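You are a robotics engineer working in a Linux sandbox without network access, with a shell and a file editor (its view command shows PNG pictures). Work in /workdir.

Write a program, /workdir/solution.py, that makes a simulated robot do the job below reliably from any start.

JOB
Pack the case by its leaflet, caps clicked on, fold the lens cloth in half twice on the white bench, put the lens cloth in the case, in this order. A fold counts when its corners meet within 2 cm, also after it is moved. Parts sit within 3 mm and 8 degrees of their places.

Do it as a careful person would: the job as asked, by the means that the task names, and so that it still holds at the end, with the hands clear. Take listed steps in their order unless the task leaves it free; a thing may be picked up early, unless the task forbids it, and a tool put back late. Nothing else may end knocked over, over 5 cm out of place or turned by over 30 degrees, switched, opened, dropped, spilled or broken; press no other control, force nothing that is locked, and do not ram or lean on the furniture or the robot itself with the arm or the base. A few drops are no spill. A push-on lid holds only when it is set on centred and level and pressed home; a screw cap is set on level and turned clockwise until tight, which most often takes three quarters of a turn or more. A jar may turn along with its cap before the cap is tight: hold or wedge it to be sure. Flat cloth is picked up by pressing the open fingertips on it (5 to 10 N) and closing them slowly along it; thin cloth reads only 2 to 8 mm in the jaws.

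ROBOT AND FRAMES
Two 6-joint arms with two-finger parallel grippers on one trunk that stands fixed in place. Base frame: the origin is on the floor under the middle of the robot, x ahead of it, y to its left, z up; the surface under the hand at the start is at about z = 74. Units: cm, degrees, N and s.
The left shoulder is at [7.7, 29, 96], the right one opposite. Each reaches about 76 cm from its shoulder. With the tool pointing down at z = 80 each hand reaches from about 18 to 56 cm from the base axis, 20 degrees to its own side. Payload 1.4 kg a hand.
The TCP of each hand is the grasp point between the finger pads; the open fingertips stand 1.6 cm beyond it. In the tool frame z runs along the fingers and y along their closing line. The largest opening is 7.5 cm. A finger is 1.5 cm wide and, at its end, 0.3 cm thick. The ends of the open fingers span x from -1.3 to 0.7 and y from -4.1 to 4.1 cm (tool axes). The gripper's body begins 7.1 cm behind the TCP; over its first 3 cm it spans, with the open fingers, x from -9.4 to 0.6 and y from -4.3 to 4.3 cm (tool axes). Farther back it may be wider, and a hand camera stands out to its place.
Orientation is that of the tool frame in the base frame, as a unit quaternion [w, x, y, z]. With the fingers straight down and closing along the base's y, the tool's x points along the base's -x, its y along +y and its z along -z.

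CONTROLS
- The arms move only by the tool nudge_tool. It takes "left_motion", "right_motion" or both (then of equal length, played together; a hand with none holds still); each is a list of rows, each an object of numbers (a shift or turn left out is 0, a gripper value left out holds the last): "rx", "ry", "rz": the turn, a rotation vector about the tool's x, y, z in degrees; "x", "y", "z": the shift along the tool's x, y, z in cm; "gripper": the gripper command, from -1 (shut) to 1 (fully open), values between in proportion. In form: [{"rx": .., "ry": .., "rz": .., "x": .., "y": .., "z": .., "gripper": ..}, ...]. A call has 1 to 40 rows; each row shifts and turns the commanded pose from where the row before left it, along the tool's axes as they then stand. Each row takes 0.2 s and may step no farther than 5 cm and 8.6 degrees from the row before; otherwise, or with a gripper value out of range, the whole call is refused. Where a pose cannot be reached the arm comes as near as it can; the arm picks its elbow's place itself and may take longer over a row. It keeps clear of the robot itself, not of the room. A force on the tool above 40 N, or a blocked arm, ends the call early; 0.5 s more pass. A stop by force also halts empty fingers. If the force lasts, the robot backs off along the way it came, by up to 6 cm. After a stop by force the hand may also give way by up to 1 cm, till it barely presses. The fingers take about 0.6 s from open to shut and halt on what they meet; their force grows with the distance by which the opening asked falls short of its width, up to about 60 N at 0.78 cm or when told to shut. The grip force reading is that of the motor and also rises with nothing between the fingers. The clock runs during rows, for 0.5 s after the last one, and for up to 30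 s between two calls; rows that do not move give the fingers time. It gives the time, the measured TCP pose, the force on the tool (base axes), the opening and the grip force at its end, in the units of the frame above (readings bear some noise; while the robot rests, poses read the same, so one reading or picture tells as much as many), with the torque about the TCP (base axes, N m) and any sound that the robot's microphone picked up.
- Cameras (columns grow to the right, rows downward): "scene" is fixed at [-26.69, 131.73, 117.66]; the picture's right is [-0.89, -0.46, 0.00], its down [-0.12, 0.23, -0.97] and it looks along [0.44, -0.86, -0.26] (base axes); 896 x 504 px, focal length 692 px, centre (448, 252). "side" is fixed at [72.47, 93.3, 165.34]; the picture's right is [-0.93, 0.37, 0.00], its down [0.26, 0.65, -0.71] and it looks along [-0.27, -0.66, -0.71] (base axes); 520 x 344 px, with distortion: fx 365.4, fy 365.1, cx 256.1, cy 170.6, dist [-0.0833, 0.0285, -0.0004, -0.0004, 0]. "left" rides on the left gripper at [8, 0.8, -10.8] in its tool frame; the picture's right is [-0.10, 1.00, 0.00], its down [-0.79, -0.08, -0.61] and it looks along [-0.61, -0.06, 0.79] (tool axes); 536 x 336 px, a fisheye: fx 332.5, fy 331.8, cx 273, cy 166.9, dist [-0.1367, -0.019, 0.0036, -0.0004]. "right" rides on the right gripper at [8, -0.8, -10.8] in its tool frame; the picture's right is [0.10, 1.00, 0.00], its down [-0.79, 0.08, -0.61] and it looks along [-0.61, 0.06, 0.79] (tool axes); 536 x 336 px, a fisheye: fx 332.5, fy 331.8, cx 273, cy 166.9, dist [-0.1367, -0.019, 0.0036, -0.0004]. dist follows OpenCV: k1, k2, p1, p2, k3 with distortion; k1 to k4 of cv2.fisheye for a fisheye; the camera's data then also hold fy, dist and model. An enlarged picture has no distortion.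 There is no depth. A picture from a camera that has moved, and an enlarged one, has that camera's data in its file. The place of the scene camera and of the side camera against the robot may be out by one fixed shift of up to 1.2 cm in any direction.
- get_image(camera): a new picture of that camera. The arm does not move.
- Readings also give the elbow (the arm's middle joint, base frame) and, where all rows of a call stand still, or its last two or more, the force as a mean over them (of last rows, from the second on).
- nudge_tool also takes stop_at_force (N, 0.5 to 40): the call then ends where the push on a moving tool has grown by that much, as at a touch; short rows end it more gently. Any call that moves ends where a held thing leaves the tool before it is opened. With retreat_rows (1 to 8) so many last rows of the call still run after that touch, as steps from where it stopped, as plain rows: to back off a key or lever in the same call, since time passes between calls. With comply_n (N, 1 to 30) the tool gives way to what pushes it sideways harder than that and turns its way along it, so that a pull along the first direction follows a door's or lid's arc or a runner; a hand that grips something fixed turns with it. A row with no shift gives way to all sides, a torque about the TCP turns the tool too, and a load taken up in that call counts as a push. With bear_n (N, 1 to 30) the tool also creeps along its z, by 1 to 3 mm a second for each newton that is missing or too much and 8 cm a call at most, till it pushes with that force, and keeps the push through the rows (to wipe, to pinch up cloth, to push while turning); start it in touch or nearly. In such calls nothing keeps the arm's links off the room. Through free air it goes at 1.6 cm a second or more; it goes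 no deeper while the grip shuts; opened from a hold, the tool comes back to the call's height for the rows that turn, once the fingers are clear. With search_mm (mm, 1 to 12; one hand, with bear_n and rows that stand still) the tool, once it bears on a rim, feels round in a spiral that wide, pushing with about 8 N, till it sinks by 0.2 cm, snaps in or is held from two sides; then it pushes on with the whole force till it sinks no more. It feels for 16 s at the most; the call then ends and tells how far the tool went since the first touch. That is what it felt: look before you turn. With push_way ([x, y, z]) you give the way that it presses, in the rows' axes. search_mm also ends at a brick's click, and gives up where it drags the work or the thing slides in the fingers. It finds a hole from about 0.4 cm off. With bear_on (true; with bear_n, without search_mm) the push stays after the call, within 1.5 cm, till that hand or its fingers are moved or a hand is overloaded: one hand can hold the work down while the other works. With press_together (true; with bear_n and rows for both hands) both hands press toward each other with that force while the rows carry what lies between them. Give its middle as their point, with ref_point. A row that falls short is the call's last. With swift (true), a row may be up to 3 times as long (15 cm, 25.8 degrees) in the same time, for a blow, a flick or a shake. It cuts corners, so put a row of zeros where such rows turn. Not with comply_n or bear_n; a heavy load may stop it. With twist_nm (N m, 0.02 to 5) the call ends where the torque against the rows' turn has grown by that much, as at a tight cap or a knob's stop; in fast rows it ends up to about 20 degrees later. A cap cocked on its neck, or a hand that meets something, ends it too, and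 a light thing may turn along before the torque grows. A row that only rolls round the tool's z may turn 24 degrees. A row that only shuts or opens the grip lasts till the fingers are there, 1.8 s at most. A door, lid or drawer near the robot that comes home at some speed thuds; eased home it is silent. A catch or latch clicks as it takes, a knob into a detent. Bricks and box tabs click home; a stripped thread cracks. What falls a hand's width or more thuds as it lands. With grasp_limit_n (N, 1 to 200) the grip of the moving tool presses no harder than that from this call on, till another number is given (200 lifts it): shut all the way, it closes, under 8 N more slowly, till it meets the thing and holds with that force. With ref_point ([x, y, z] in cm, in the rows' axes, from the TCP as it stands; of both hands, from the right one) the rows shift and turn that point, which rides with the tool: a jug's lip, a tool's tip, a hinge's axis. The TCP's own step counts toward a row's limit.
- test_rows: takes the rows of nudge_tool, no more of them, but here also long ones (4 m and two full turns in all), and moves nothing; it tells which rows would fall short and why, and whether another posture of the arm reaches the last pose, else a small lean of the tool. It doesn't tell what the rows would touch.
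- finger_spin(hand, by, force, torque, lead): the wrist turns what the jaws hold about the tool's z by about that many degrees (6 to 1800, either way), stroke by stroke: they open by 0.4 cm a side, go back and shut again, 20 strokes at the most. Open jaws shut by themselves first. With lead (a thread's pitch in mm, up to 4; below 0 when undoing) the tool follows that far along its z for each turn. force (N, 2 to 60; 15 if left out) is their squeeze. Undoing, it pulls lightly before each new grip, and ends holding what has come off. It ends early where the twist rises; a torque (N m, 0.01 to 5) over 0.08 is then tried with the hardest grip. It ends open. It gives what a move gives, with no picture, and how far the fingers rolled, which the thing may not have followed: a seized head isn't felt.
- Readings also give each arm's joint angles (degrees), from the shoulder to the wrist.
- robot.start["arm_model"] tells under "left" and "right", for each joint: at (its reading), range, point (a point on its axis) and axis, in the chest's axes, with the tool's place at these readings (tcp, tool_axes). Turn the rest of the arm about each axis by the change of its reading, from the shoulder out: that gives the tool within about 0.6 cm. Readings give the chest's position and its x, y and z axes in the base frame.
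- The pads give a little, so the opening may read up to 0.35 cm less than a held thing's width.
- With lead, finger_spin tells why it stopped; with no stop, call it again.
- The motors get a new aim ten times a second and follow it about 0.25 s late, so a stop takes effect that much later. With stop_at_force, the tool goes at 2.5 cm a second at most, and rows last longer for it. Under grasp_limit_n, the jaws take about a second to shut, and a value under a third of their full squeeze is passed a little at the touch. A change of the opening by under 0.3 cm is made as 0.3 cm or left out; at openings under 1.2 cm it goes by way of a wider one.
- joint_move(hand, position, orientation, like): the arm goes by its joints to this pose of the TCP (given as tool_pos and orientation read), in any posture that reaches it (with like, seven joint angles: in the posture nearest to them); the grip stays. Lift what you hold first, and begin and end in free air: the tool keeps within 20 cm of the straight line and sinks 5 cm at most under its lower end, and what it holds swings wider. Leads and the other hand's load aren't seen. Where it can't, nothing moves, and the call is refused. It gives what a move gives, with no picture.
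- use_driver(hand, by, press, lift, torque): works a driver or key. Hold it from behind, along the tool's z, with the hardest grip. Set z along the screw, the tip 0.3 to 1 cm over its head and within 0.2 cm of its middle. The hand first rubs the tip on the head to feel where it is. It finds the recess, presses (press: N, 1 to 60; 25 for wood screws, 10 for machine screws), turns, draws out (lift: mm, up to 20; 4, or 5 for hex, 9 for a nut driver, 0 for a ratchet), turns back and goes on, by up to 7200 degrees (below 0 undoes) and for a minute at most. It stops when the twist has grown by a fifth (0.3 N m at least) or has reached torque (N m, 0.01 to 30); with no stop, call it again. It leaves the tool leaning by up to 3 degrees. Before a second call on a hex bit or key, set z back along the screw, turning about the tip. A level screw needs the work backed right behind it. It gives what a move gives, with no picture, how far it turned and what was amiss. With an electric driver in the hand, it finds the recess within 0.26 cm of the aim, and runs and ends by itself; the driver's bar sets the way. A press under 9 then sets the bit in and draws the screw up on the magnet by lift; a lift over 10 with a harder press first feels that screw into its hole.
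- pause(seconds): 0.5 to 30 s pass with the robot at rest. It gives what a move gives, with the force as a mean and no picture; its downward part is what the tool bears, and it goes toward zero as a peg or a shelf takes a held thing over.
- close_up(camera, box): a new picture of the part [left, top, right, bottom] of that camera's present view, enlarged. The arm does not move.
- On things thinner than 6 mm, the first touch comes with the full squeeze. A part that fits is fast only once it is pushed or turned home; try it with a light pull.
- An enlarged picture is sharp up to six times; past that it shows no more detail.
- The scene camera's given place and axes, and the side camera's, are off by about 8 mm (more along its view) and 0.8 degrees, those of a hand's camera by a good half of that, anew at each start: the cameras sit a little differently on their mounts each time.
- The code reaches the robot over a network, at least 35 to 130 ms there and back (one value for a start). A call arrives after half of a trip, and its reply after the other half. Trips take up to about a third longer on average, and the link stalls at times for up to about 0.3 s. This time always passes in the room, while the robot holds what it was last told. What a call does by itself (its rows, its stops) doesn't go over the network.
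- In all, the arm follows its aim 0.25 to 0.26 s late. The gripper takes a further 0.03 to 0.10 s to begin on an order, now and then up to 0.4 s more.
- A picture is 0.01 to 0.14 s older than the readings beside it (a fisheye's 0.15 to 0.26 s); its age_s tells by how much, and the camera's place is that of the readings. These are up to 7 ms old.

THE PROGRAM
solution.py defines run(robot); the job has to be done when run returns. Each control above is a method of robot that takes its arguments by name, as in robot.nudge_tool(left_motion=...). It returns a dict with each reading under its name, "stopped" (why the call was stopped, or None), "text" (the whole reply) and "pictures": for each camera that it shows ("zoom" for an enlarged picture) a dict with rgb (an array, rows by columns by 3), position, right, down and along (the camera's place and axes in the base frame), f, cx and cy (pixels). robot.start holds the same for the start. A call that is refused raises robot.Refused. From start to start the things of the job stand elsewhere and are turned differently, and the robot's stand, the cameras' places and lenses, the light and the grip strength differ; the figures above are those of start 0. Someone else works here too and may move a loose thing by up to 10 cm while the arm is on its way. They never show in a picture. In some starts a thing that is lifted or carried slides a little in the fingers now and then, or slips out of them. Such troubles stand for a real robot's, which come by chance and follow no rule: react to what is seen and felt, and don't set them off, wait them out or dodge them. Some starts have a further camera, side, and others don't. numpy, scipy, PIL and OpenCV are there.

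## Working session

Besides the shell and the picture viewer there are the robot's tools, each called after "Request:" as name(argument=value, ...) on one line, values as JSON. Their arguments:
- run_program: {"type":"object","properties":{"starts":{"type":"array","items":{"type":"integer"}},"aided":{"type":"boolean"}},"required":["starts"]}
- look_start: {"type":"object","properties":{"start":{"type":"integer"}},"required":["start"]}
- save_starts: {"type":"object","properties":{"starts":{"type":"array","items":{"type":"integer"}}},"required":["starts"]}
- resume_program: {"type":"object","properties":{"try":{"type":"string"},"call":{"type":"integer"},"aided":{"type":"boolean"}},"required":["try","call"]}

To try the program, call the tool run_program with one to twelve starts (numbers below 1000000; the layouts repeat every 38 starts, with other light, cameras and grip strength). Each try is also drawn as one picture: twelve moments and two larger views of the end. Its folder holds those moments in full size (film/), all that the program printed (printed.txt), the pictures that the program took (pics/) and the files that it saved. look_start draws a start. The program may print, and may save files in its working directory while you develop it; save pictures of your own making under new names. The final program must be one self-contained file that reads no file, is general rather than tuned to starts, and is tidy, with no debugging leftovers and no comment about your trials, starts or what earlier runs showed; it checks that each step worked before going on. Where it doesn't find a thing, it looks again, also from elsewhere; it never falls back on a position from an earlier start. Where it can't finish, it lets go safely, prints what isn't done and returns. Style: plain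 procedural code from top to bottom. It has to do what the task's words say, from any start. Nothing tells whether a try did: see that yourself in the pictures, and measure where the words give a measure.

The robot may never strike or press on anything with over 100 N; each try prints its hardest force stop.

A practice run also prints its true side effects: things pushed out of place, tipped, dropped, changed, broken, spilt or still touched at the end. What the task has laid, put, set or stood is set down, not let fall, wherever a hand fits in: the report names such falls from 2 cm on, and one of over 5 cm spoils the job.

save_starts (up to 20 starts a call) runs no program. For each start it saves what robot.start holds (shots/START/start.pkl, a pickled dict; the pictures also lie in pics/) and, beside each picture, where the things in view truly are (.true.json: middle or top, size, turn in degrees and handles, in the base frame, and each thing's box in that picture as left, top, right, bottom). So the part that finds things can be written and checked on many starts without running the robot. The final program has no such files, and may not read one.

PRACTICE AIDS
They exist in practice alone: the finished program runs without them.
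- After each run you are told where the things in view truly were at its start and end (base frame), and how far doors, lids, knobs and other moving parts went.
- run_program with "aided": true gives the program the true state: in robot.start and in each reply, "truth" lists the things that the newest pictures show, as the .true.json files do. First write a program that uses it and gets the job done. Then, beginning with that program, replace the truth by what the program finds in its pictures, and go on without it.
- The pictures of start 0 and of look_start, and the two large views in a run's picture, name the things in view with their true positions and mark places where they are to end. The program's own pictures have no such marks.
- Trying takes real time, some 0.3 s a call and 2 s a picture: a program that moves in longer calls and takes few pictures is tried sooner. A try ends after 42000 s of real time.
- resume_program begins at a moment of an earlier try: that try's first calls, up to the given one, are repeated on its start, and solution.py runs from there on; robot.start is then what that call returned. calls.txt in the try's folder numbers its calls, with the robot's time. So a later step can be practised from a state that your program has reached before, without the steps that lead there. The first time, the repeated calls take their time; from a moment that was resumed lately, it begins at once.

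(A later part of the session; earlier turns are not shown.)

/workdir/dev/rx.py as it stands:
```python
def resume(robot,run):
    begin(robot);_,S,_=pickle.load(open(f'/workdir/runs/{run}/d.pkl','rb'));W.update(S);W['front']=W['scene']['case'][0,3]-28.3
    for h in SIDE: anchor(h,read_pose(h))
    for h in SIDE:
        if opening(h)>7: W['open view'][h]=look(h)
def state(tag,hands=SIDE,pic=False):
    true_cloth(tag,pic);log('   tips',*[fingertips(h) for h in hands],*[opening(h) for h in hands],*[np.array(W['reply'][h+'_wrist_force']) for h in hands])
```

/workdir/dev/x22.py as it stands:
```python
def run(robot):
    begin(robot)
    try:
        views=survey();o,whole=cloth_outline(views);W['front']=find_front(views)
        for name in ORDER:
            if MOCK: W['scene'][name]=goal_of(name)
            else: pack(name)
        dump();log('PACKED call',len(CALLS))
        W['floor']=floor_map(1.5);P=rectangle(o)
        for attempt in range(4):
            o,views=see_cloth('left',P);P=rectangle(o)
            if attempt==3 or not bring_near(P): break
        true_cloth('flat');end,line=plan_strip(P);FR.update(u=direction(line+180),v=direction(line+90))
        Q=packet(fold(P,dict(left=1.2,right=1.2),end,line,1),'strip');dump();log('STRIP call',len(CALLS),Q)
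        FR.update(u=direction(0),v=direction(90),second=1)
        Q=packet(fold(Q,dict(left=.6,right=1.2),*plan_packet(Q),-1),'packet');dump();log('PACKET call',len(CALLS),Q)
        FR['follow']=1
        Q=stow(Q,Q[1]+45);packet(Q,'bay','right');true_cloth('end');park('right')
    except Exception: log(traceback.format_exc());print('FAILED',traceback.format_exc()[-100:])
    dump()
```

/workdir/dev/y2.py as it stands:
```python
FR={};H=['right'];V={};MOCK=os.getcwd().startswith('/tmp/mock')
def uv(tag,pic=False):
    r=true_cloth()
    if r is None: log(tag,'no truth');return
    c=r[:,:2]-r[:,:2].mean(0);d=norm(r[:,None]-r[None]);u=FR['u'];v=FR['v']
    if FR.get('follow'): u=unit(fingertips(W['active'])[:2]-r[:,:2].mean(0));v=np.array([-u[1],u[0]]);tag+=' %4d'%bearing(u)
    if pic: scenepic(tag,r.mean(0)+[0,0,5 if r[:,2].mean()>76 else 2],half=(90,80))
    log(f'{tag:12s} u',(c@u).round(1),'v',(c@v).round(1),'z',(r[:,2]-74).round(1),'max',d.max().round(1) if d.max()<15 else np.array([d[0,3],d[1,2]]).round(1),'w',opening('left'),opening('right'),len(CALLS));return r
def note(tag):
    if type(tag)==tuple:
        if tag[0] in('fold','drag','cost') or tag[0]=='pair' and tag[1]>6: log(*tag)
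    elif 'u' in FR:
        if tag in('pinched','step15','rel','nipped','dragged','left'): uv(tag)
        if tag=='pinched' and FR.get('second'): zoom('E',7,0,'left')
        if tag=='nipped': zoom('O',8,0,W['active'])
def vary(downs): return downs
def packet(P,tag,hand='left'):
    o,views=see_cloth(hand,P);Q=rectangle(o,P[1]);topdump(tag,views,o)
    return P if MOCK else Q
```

```bash
cd /workdir/dev; wc -l p*.py dbg.py cx.py rx.py y0.py y2.py x22.py mock.py; cat p1.py p2.py
```

```text
   189 p1.py
   244 p2.py
   256 p3.py
   260 p4.py
    70 p5.py
   185 p6.py
   105 p7.py
   347 p8.py
   180 p8_old.py
   313 p8_v2.py
   318 p8_v3.py
    39 dbg.py
    20 cx.py
     7 rx.py
    16 y0.py
    19 y2.py
    20 x22.py
    79 mock.py
  2667 total
"""Packs the lens care kit by its leaflet, folds the lens cloth twice and lays it in the case.

Lengths are in cm and angles in degrees. Poses are 4 x 4 matrices in the base frame.
"""
import cv2
import numpy as np
from scipy.spatial import ConvexHull
from scipy.spatial.transform import Rotation

BENCH = 74.0
SIDE = {'left': 1.0, 'right': -1.0}
LIMITS = np.array([[-148, 173], [-88, 118], [2, 175], [-88, 88], [2, 178], [-118, 118]], float)
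UPPER_ARM, FOREARM, ELBOW_BEND = 26.4, np.hypot(24.5, 6.0), np.arctan2(24.5, 6.0)
FULL_OPEN = 7.5

# Colours are relative to the white of the bench.
COLOUR = {
    'blue': (.23, .39, .63), 'foam': (.3, .3, .33), 'black': (.27, .27, .28), 'glass': (.53, .53, .56),
    'silver': (1.08, 1.08, 1.09), 'pink': (1.11, .96, .95), 'tan': (.7, .53, .36), 'bristle': (.33, .3, .28),
    'red': (.8, .25, .23), 'mint': (.7, .88, .75), 'white': (1.15, 1.15, 1.14), 'teal': (.34, .72, .82),
    'green': (.32, .66, .41), 'yellow': (1.02, .84, .2), 'cloth': (1.05, .92, .48)}

# Outline of each round part from its foot up: (height, radius, colour of the band that ends here).
PROFILE = {
    'loupe': [(0, 2.1, ''), (1.42, 2.1, 'black'), (1.42, 1.78, 'black'), (3.59, 1.78, 'black'), (3.59, 1.28, 'black'),
              (3.2, 1.28, 'black'), (3.2, 0, 'glass')],
    'tin': [(0, 2.21, ''), (.09, 2.3, 'silver'), (2.37, 2.3, 'silver'), (2.37, 2.04, 'silver'), (3.03, 2.04, 'silver'),
            (3.2, 1.81, 'silver'), (3.2, 0, 'pink')],
    'blower': [(0, 1.8, ''), (.1, 1.89, 'red'), (1.6, 1.89, 'red'), (2.6, 2.24, 'red'), (4.3, 2.24, 'red'),
               (6.2, .8, 'red'), (6.2, .57, 'red'), (9.2, .24, 'black'), (9.2, 0, 'black')],
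    'brush': [(0, 1, ''), (.08, 1.07, 'tan'), (4.22, 1.07, 'tan'), (4.22, .94, 'tan'), (5.26, .94, 'silver'),
              (6.88, 1.16, 'bristle'), (7.58, .63, 'bristle'), (7.58, 0, 'bristle')],
    'cleaner': [(0, 1.64, ''), (.06, 1.7, 'teal'), (1.82, 1.7, 'teal'), (4.82, 1.7, 'white'), (5.84, 1.7, 'teal'),
                (6.04, 1.49, 'teal'), (6.04, 1.09, 'teal'), (7.04, 1.09, 'white'), (7.04, .6, 'white'),
                (8.15, .6, 'white'), (8.15, 0, 'white')],
    'swab tube': [(0, 1.28, ''), (5.92, 1.28, 'mint'), (5.92, 1.05, 'mint'), (6.67, 1.05, 'mint'), (6.86, .78, 'mint'),
                  (6.86, 0, 'white')],
    'tin cap': [(0, 2.31, ''), (.09, 2.4, 'yellow'), (1.05, 2.4, 'yellow'), (1.14, 2.31, 'yellow'), (1.14, 0, 'yellow')],
    'swab cap': [(0, 1.33, ''), (.06, 1.39, 'green'), (1.24, 1.39, 'green'), (1.34, 1.29, 'green'), (1.34, 0, 'green')],
    'cleaner cap': [(0, 1.35, ''), (.1, 1.45, 'white'), (2.46, 1.45, 'white'), (2.54, 1.37, 'white'), (2.54, 0, 'white')]}
SHAPE = {name: np.array([p[:2] for p in outline], float) for name, outline in PROFILE.items()}

# The case, in its own frame: the origin is under its middle and the pockets lie toward +y.
CASE_HALF, CASE_RIM, DIVIDER, FOAM_TOP, CASE_FLOOR = np.array([9.7, 16.1]), 2.22, 2.42, 1.76, .42
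FOAM_MIDDLE, FOAM_HALF = np.array([0, 9.49]), np.array([9.34, 6.24])
BAY_MIDDLE, BAY_HALF = np.array([0, -6.4]), np.array([9.3, 9.3])
POCKET = {'loupe': (-6.2, 6.4, 2.15), 'tin': (-6.2, 12.6, 2.35), 'blower': (0, 6.4, 1.95),
          'brush': (0, 12.6, 1.15), 'cleaner': (6.2, 6.4, 1.76), 'swab tube': (6.2, 12.6, 1.35)}

W = {}      # the robot, its latest readings and all that is known about the scene


class Trouble(Exception):
    """A step could not be done."""


# ---------------------------------------------------------------- geometry and arm model

def rot(v):
    return cv2.Rodrigues(np.radians(np.asarray(v, float)))[0]


def pose(R, p):
    T = np.eye(4)
    T[:3, :3], T[:3, 3] = R, p
    return T


def shift(x=0.0, y=0.0, z=0.0):
    return pose(np.eye(3), [x, y, z])


def twist(v):
    """The pose of a six-vector: shift, then rotation vector."""
    return pose(rot(v[3:]), v[:3])


def inv(T):
    return pose(T[:3, :3].T, -T[:3, :3].T @ T[:3, 3])


def between(A, B):
    """The six-vector that leads from pose A to pose B, in A's axes."""
    D = inv(A) @ B
    return np.r_[D[:3, 3], Rotation.from_matrix(D[:3, :3]).as_rotvec(degrees=True)]


def apply(T, points):
    return np.asarray(points, float) @ T[:3, :3].T + T[:3, 3]


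def norm(v):
    return np.linalg.norm(v, axis=-1)


def unit(v):
    return v / (norm(v)[..., None] + 1e-12)


def tool(p, yaw=0.0, pitch=0.0):
    """Fingers down at p, leaning forward by pitch and turned about the vertical by yaw."""
    return pose(rot([0, 0, yaw]) @ rot([0, 180 - pitch, 0]), p)


def chain(hand, q):
    """The tool's pose, and a point and the direction of each joint axis, at joint angles q."""
    s = SIDE[hand]
    points = np.array([[6, 30 * s, 92], [8, 30 * s, 96], [8, 30 * s, 122.4], [32.5, 30 * s, 128.4],
                       [39.9, 30 * s, 128.4], [43.4, 30 * s, 128.4]])
    axes = np.array([[0, 0, -s], [0, 1, 0], [0, 1, 0], [0, 1, 0], [0, 0, s], [-s, 0, 0]])
    T, moved_points, moved_axes = np.eye(4), [], []
    for p, a, angle in zip(points, axes, q - np.array([0, 0, 90, 0, 90, 0])):
        moved_points.append(apply(T, p))
        moved_axes.append(T[:3, :3] @ a)
        R = rot(a * angle)
        T = T @ pose(R, p - R @ p)
    return T @ tool([56.53, 30 * s, 124.0], 0, 90), np.array(moved_points), np.array(moved_axes)


def forward(hand, q):
    return chain(hand, q)[0]


def joints_for(hand, T):
    """Joint angles for one pose or an array of poses; the elbow is past straight where the arm is too short."""
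    s = SIDE[hand]
    x, z, p = T[..., :3, 0], T[..., :3, 2], T[..., :3, 3]
    wrist = p - 16.63 * z - 4.4 * x - [6, 30 * s, 96]
    azimuth = np.arctan2(wrist[..., 1], wrist[..., 0])
    c, n = np.cos(azimuth), np.sin(azimuth)
    z_out, z_side = z[..., 0] * c + z[..., 1] * n, z[..., 1] * c - z[..., 0] * n
    x_out, x_side = x[..., 0] * c + x[..., 1] * n, x[..., 1] * c - x[..., 0] * n
    dip = np.arctan2(-z[..., 2], z_out)
    dip = np.where(dip < -np.pi / 2, dip + 2 * np.pi, dip)
    swing = np.arcsin(np.clip(z_side, -1, 1))
    r = np.hypot(wrist[..., 0], wrist[..., 1]) - 2 - 7.4 * np.cos(dip)
    h = wrist[..., 2] + 7.4 * np.sin(dip)
    k = (r * r + h * h - UPPER_ARM ** 2 - FOREARM ** 2) / (2 * UPPER_ARM * FOREARM)
    bend = np.arccos(np.clip(k, -1, 1))
    shoulder = np.arctan2(r, h) - np.arctan2(FOREARM * np.sin(bend), UPPER_ARM + FOREARM * np.cos(bend))
    elbow = bend - ELBOW_BEND
    roll = np.arctan2(np.cos(swing) * x_side - np.sin(swing) * (x_out * np.cos(dip) - x[..., 2] * np.sin(dip)),
                      -x_out * np.sin(dip) - x[..., 2] * np.cos(dip))
    return np.degrees(np.stack([-s * azimuth, shoulder, elbow + np.pi / 2 - 3 * np.maximum(k - 1, 0),
                                dip - shoulder - elbow, np.pi / 2 + s * swing, -s * roll], -1))


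def joint_room(hand, T):
    """How many degrees the nearest joint stays from its limit or the elbow from straight."""
    q = np.array([joints_for(hand, T), joints_for(hand, shift(*-W['drift'][hand]) @ T) - W['offset'][hand]])
    return np.minimum(np.minimum(q - LIMITS[:, 0], LIMITS[:, 1] - q).min(-1), (q[..., 2] - 17) / 2).min(0)


def jacobian(hand, q, T):
    """Shift and turn of the frame T, in its own axes, for one degree of each joint."""
    _, points, axes = chain(hand, q)
    return np.vstack([(np.radians(np.cross(axes, T[:3, 3] - points)) @ T[:3, :3]).T, (axes @ T[:3, :3]).T])


def read_pose(hand):
    w, x, y, z = W['reply'][hand + '_orientation']
    return pose(Rotation.from_quat([x, y, z, w]).as_matrix(), W['reply'][hand + '_tool_pos'])


def read_joints(hand):
    return joints_for(hand, read_pose(hand))


def steering(hand, q):
    """Degrees of each joint for one cm of the tool along each base axis."""
    return np.linalg.inv(jacobian(hand, q, shift(*forward(hand, q)[:3, 3])))[:, :3]


def joint_error(hand, steer):
    """By how much the joints differ from their readings: fixed offsets, and a bounded drift of the tool."""
    drift = steer @ W['drift'][hand]
    return W['offset'][hand] + drift / max(1, abs(drift).max() / 10)


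def tool_now(hand):
    """Where the tool really is, by the calibration."""
    q = read_joints(hand)
    return forward(hand, q + joint_error(hand, steering(hand, q)))


def opening(hand):
    return W['reply'][hand + '_width']


# ---------------------------------------------------------------- pictures

def make_view(hand, picture, white=None):
    """A hand camera's picture in bench-white units, with its optics and the arm's state."""
    rgb = picture['rgb'].astype(np.float32)
    if white is None:
        top = rgb.max(2)
        pale = (rgb.min(2) > .6 * top) & (top > 40)
        white = np.median(rgb[pale & (top >= np.percentile(top[pale], 60))], 0) if pale.any() else np.full(3, 160.)
    axes = Rotation.from_matrix(np.array([picture['right'], picture['down'], picture['along']]).T).as_matrix()
    view = {'hand': hand, 'image': rgb / np.float32(white), 'white': white, 'q': read_joints(hand),
            'steer': steering(hand, read_joints(hand)), 'opening': opening(hand),
            'given': inv(read_pose(hand)) @ pose(axes, picture['position']),
            'f': np.array([picture['f'], picture.get('fy', picture['f'])]),
            'centre': np.array([picture['cx'], picture['cy']]),
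            'dist': picture['dist'] if picture.get('model') == 'fisheye' else None}
    place_view(view)
    return view


def place_view(view):
    """Sets the view's tool and camera pose by the present calibration."""
    view['tool'] = forward(view['hand'], view['q'] + joint_error(view['hand'], view['steer']))
    view['camera'] = view['tool'] @ W['mount'][view['hand']] @ view['given']


def lens(view, angle):
    if view['dist'] is None:
        return np.tan(np.minimum(angle, 1.45))
    k, t = view['dist'], np.minimum(angle, 1.2)
    t2 = t * t
    return t * (1 + t2 * (k[0] + t2 * (k[1] + t2 * (k[2] + t2 * k[3]))))


def project(view, points):
    v = apply(inv(view['camera']), points)
    r = np.hypot(v[..., 0], v[..., 1]) + 1e-9
    return view['centre'] + view['f'] * v[..., :2] * (lens(view, np.arctan2(r, v[..., 2])) / r)[..., None]


def rays(view, pixels):
    n = (pixels - view['centre']) / view['f']
    table = np.linspace(0, 1.2, 600)
    angle = np.interp(norm(n), lens(view, table), table)[..., None]
    return np.concatenate([unit(n) * np.sin(angle), np.cos(angle)], -1) @ view['camera'][:3, :3].T


def in_picture(view, pixels):
    h, w = view['image'].shape[:2]
    ok = (pixels[..., 0] > 3) & (pixels[..., 0] < w - 4) & (pixels[..., 1] > 3) & (pixels[..., 1] < h - 4)
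    return ok if view['dist'] is None else ok & (norm((pixels - view['centre']) / view['f']) < .83)


def sample(image, pixels):
    """The image's values at an array of pixels of any shape."""
    flat = pixels.reshape(-1, 2).astype(np.float32)
    grid = np.pad(flat, ((0, 1024 - len(flat) % 1024), (0, 0))).reshape(-1, 1024, 2)
    values = cv2.remap(image, grid[..., 0], grid[..., 1], cv2.INTER_LINEAR, borderMode=cv2.BORDER_REPLICATE)
    return values.reshape((-1,) + image.shape[2:])[:len(flat)].reshape(pixels.shape[:-1] + image.shape[2:])


def likeness(seen, colour, spread=.09):
    """How well seen colours match a colour, from 0 to 1, allowing for shade."""
    colour = np.asarray(colour, np.float32)
    shade = np.clip((seen * colour).sum(-1) / (colour * colour).sum(-1), .5, 1.25)[..., None]
    return np.exp(-.5 * ((seen / shade - colour) ** 2).sum(-1) / spread ** 2 / 2)


# ---------------------------------------------------------------- what the cameras should see

def hit_convex(origin, directions, planes):
    """Distance along each ray to a convex body given by its planes (normal, offset)."""
    slope = directions @ planes[:, :3].T
    t = -(planes[:, :3] @ origin + planes[:, 3]) / np.where(abs(slope) < 1e-9, 1e-9, slope)
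    enter, leave = np.where(slope < 0, t, 0).max(-1), np.where(slope >= 0, t, np.inf).min(-1)
    return np.where(enter < leave, enter, np.inf)


def box_planes(low, high):
    return np.c_[np.vstack([np.eye(3), -np.eye(3)]), np.r_[-np.array(high), low]]


def hit_case(origin, directions):
    """Distance to the case and the colour there, for rays in the case's frame."""
    t = hit_convex(origin, directions, box_planes([*-CASE_HALF, 0], [*CASE_HALF, CASE_RIM]))
    rim, divider, top, floor = (origin[:2] + directions[:, :2] * (z - origin[2]) / (directions[:, 2:] - 1e-9)
                                for z in (CASE_RIM, DIVIDER, FOAM_TOP, CASE_FLOOR))
    foam = ((abs(rim) < FOAM_MIDDLE + FOAM_HALF).all(1) & (divider[:, 1] > FOAM_MIDDLE[1] - FOAM_HALF[1])
            & (abs(top - FOAM_MIDDLE) < FOAM_HALF).all(1))
    colour = np.where(foam[:, None], COLOUR['foam'], COLOUR['blue'])
    level = np.where(foam, FOAM_TOP, np.nan)
    for x, y, r in POCKET.values():
        inside = foam & (norm(top - [x, y]) < r)
        colour[inside & (norm(floor - [x, y]) < r)] = COLOUR['blue']
        level[inside] = CASE_FLOOR
    return np.where(np.isnan(level), t, (level - origin[2]) / (directions[:, 2] - 1e-9)), colour


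def bands(name):
    """Each band of a round part as the line a * radius + b * height = c, with (a, b) pointing out."""
    step = unit(np.diff(SHAPE[name], axis=0))
    a, b = step[:, 0], -step[:, 1]
    return a, b, a * SHAPE[name][:-1, 1] + b * SHAPE[name][:-1, 0]


def band_colours(name):
    return np.array([COLOUR[p[2]] for p in PROFILE[name][1:]]) * (.6 + .4 * np.maximum(bands(name)[1], 0))[:, None]


def hit_part(name, origin, directions):
    """Distance to a round part and the colour there, for rays in the part's frame."""
    (a, b, c), shape = bands(name), SHAPE[name]
    A, B, C = (directions[:, :2] ** 2).sum(1)[:, None], directions[:, :2] @ origin[:2, None], origin[:2] @ origin[:2]
    u, v = c - b * origin[2], -b * directions[:, 2:]
    square = a * a * (B * B - A * C) - 2 * B * u * v + A * u * u + C * v * v
    t = (u * v - a * a * B - a * np.sqrt(abs(square))) / (a * a * A - v * v + 1e-15)
    at = np.stack([origin[2] + t * directions[:, 2:], np.sqrt(abs(A * t * t + 2 * B * t + C))], -1) - shape[:-1]
    step = np.diff(shape, axis=0)
    along = (at * step).sum(-1) / (step * step).sum(-1)
    on = (square >= 0) & (t > 0) & (along >= 0) & (along <= 1) & (abs(at[..., 1] * a + at[..., 0] * b) < 1e-3)
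    t = np.where(on, t, np.inf)
    return t.min(1), band_colours(name)[t.argmin(1)]


def hidden_by_hand(view, directions, distance=np.inf):
    """Which rays meet the fingers or the palm, taken a little larger than they are, before the distance."""
    if 'hulls' not in view:
        view['hulls'] = [box_planes([-9.5, -7, -12], [1, 7, -6])]
        for s in (1, -1):
            corners = [[x, s * (view['opening'] / 2 + y), z] for z, xs, ys in
                       ((1.8, (.9, -1), (-.1, .5)), (-7.3, (1, -9.6), (-.1, 2.9))) for x in xs for y in ys]
            view['hulls'].append(ConvexHull(corners).equations)
    origin, local = apply(inv(view['tool']), view['camera'][:3, 3]), directions @ view['tool'][:3, :3]
    return np.min([hit_convex(origin, local, planes) for planes in view['hulls']], 0) < distance


def expect(view, pixels, scene):
    """For each pixel the index of the thing seen (-1 bench, -2 unknown) and its colour."""
    directions, origin = rays(view, pixels), view['camera'][:3, 3]
    nearest, index, colour = np.full(len(pixels), np.inf), np.full(len(pixels), -1), np.ones((len(pixels), 3))
    for i, (name, T) in enumerate(scene.items()):
        o, d = apply(inv(T), origin), directions @ T[:3, :3]
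        near = np.flatnonzero(norm(np.cross(d, o - [0, 0, 3])) < (20 if name == 'case' else 6.5))
        if len(near):
            t, c = hit_case(o, d[near]) if name == 'case' else hit_part(name, o, d[near])
            closer = t < nearest[near]
            nearest[near[closer]], index[near[closer]], colour[near[closer]] = t[closer], i, c[closer]
    index[hidden_by_hand(view, directions, nearest) | ~in_picture(view, pixels)] = -2
    return index, colour


def line_points(a, b, spacing):
    """Points along a line, each with its direction."""
    a, b = np.array(a, float), np.array(b, float)
    n = max(1, round(norm(b - a) / spacing))
    return np.c_[a + np.outer((np.arange(n) + .5) / n, b - a), np.tile(unit(b - a), (n, 1))]


def ring_points(x, y, z, r, spacing):
    t = np.linspace(0, 2 * np.pi, max(8, round(2 * np.pi * r / spacing)), endpoint=False)
    return np.c_[x + r * np.cos(t), y + r * np.sin(t), z + 0 * t, -np.sin(t), np.cos(t), 0 * t]


def model_edges(name, eye):
    """Points and directions of all edges that a thing may show to an eye, in the thing's frame."""
    edges = []
    if name == 'case':
        square = np.array([[1, -1], [1, 1], [-1, 1], [-1, -1]])
        outer, inner = CASE_HALF * square, FOAM_MIDDLE + FOAM_HALF * square
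        for corners, heights in ((outer, [CASE_RIM] * 4), (outer, [0] * 4), (inner, [FOAM_TOP] * 4),
                                 (inner, [DIVIDER] + [CASE_RIM] * 3)):
            edges += [line_points([*corners[i - 1], z], [*corners[i], z], .5) for i, z in enumerate(heights)]
        edges += [ring_points(x, y, z, r, .3) for x, y, r in POCKET.values() for z in (FOAM_TOP, CASE_FLOOR)]
        return np.vstack(edges)
    shape = SHAPE[name]
    edges += [ring_points(0, 0, z, r, .15) for z, r in shape if r > 0]
    for low, high, a, b, c in zip(shape[:-1], shape[1:], *bands(name)):
        if a * norm(eye[:2]) > abs(c - b * eye[2]):
            for s in (1, -1):
                t = np.arctan2(eye[1], eye[0]) + s * np.arccos((c - b * eye[2]) / (a * norm(eye[:2])))
                edges.append(line_points(*([r * np.cos(t), r * np.sin(t), z] for z, r in (low, high)), .15))
    return np.vstack(edges)


# ---------------------------------------------------------------- fitting things to pictures

def measure_edges(view, name, scene, reach):
    """Seeks the thing's visible edges within reach (cm) of where they should be.

    Gives each edge point's miss (cm), how that changes with the thing's pose, and whether an edge was seen.
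    """
    T, eye = scene[name], view['camera'][:3, 3]
    edges = model_edges(name, apply(inv(T), eye))
    pixels = project(view, apply(T, edges[:, :3]))
    across = unit(project(view, apply(T, edges[:, :3] + .01 * edges[:, 3:])) - pixels)[:, ::-1] * [1, -1]
    scale = view['f'][0] / norm(apply(T, edges[:, :3]) - eye)
    probes = pixels + np.array([-2.5, -.15, .15, 2.5])[:, None, None] * across
    index, colour = expect(view, probes.reshape(-1, 2), scene)
    index, colour = index.reshape(4, -1), colour.reshape(4, -1, 3)
    keep = ((index > -2).all(0) & (index[1:3] == list(scene).index(name)).any(0) & (norm(colour[1] - colour[2]) > .1)
            & (norm(colour[0] - colour[1]) < .15) & (norm(colour[2] - colour[3]) < .15))
    if not keep.any():
        return np.zeros(0), np.zeros((0, 6)), np.zeros(0, bool)
    points, pixels, across, scale = edges[keep, :3], pixels[keep], across[keep], scale[keep]
    before, after = colour[1, keep, None], colour[2, keep, None]
    span = np.clip(reach * np.median(scale), 2.5, 60)
    s = np.arange(-span - 2.5, span + 2.6, .5)
    line, along = pixels[:, None] + s[:, None] * across[:, None], across[:, None, ::-1] * [1, -1]
    strip = cv2.GaussianBlur(sum(sample(view['image'], line + k * along) for k in (-1.2, 0, 1.2)) / 3, (5, 1), 1)
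    contrast, slope = after - before, strip[:, 7:-3] - strip[:, 3:-7]
    # Where the two sides differ only by shade or gloss, either may be the brighter one.
    sure = (norm(unit(after) - unit(before)) > .1) | (abs(np.log(norm(after) / norm(before))) > 1)
    rise = np.where(sure, (slope * unit(contrast - .75 * contrast.mean(-1, keepdims=True))).sum(-1), norm(slope))
    merit, s = rise, s[5:-5]
    if span > 5:
        wrong = ((strip[:, :-10] - before) ** 2).sum(-1) + ((strip[:, 10:] - after) ** 2).sum(-1)
        cap = np.where(sure, .4 * norm(contrast), .1)
        merit = (np.minimum(rise, cap) + .05 * rise) * np.exp(-wrong * sure / .4 - .5 * (s / span) ** 2)
    rows, best = np.arange(len(points)), np.clip(merit.argmax(1), 1, len(s) - 2)
    left, peak, right = rise[rows, best - 1], rise[rows, best], rise[rows, best + 1]
    miss = s[best] + .5 * np.clip(.5 * (left - right) / np.minimum(left - 2 * peak + right, -1e-6), -1, 1)
    change = np.stack([((project(view, apply(T @ twist(d), points)) - pixels) * across).sum(1) / .01
                       for d in .01 * np.eye(6)], 1)
    return miss / scale, change / scale[:, None], peak > .025 + .05 * (norm(contrast) * sure)[:, 0]


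def fit(views, name, guess, spread, reaches):
    """Moves a thing from the guess, within the spread of its six coordinates, till its edges match the views.

    Gives the pose, the share and the number of edge points that match, and the weight matrix of the pose.
    """
    scene, prior = {**W['scene'], name: guess}, np.diag(np.array(spread, float) ** -2)
    for reach in reaches:
        miss, change, seen = (np.concatenate(m) for m in zip(*(measure_edges(v, name, scene, reach) for v in views)))
        noise, drift, step = .02 + .12 * reach, between(guess, scene[name]), np.zeros(6)
        for power in (1, 1, 1, 2, 2, 2):
            weight = seen / (1 + ((miss - change @ step) / (2 * noise)) ** 2) ** power / noise ** 2 / 8
            information = change.T @ (change * weight[:, None])
            step = np.linalg.solve(information + prior, change.T @ (weight * miss) - prior @ drift)
        scene[name] = scene[name] @ twist(step)
    matched = (seen & (abs(miss - change @ step) < .1)).sum()
    return scene[name], matched / max(len(miss), 1), matched, information
```

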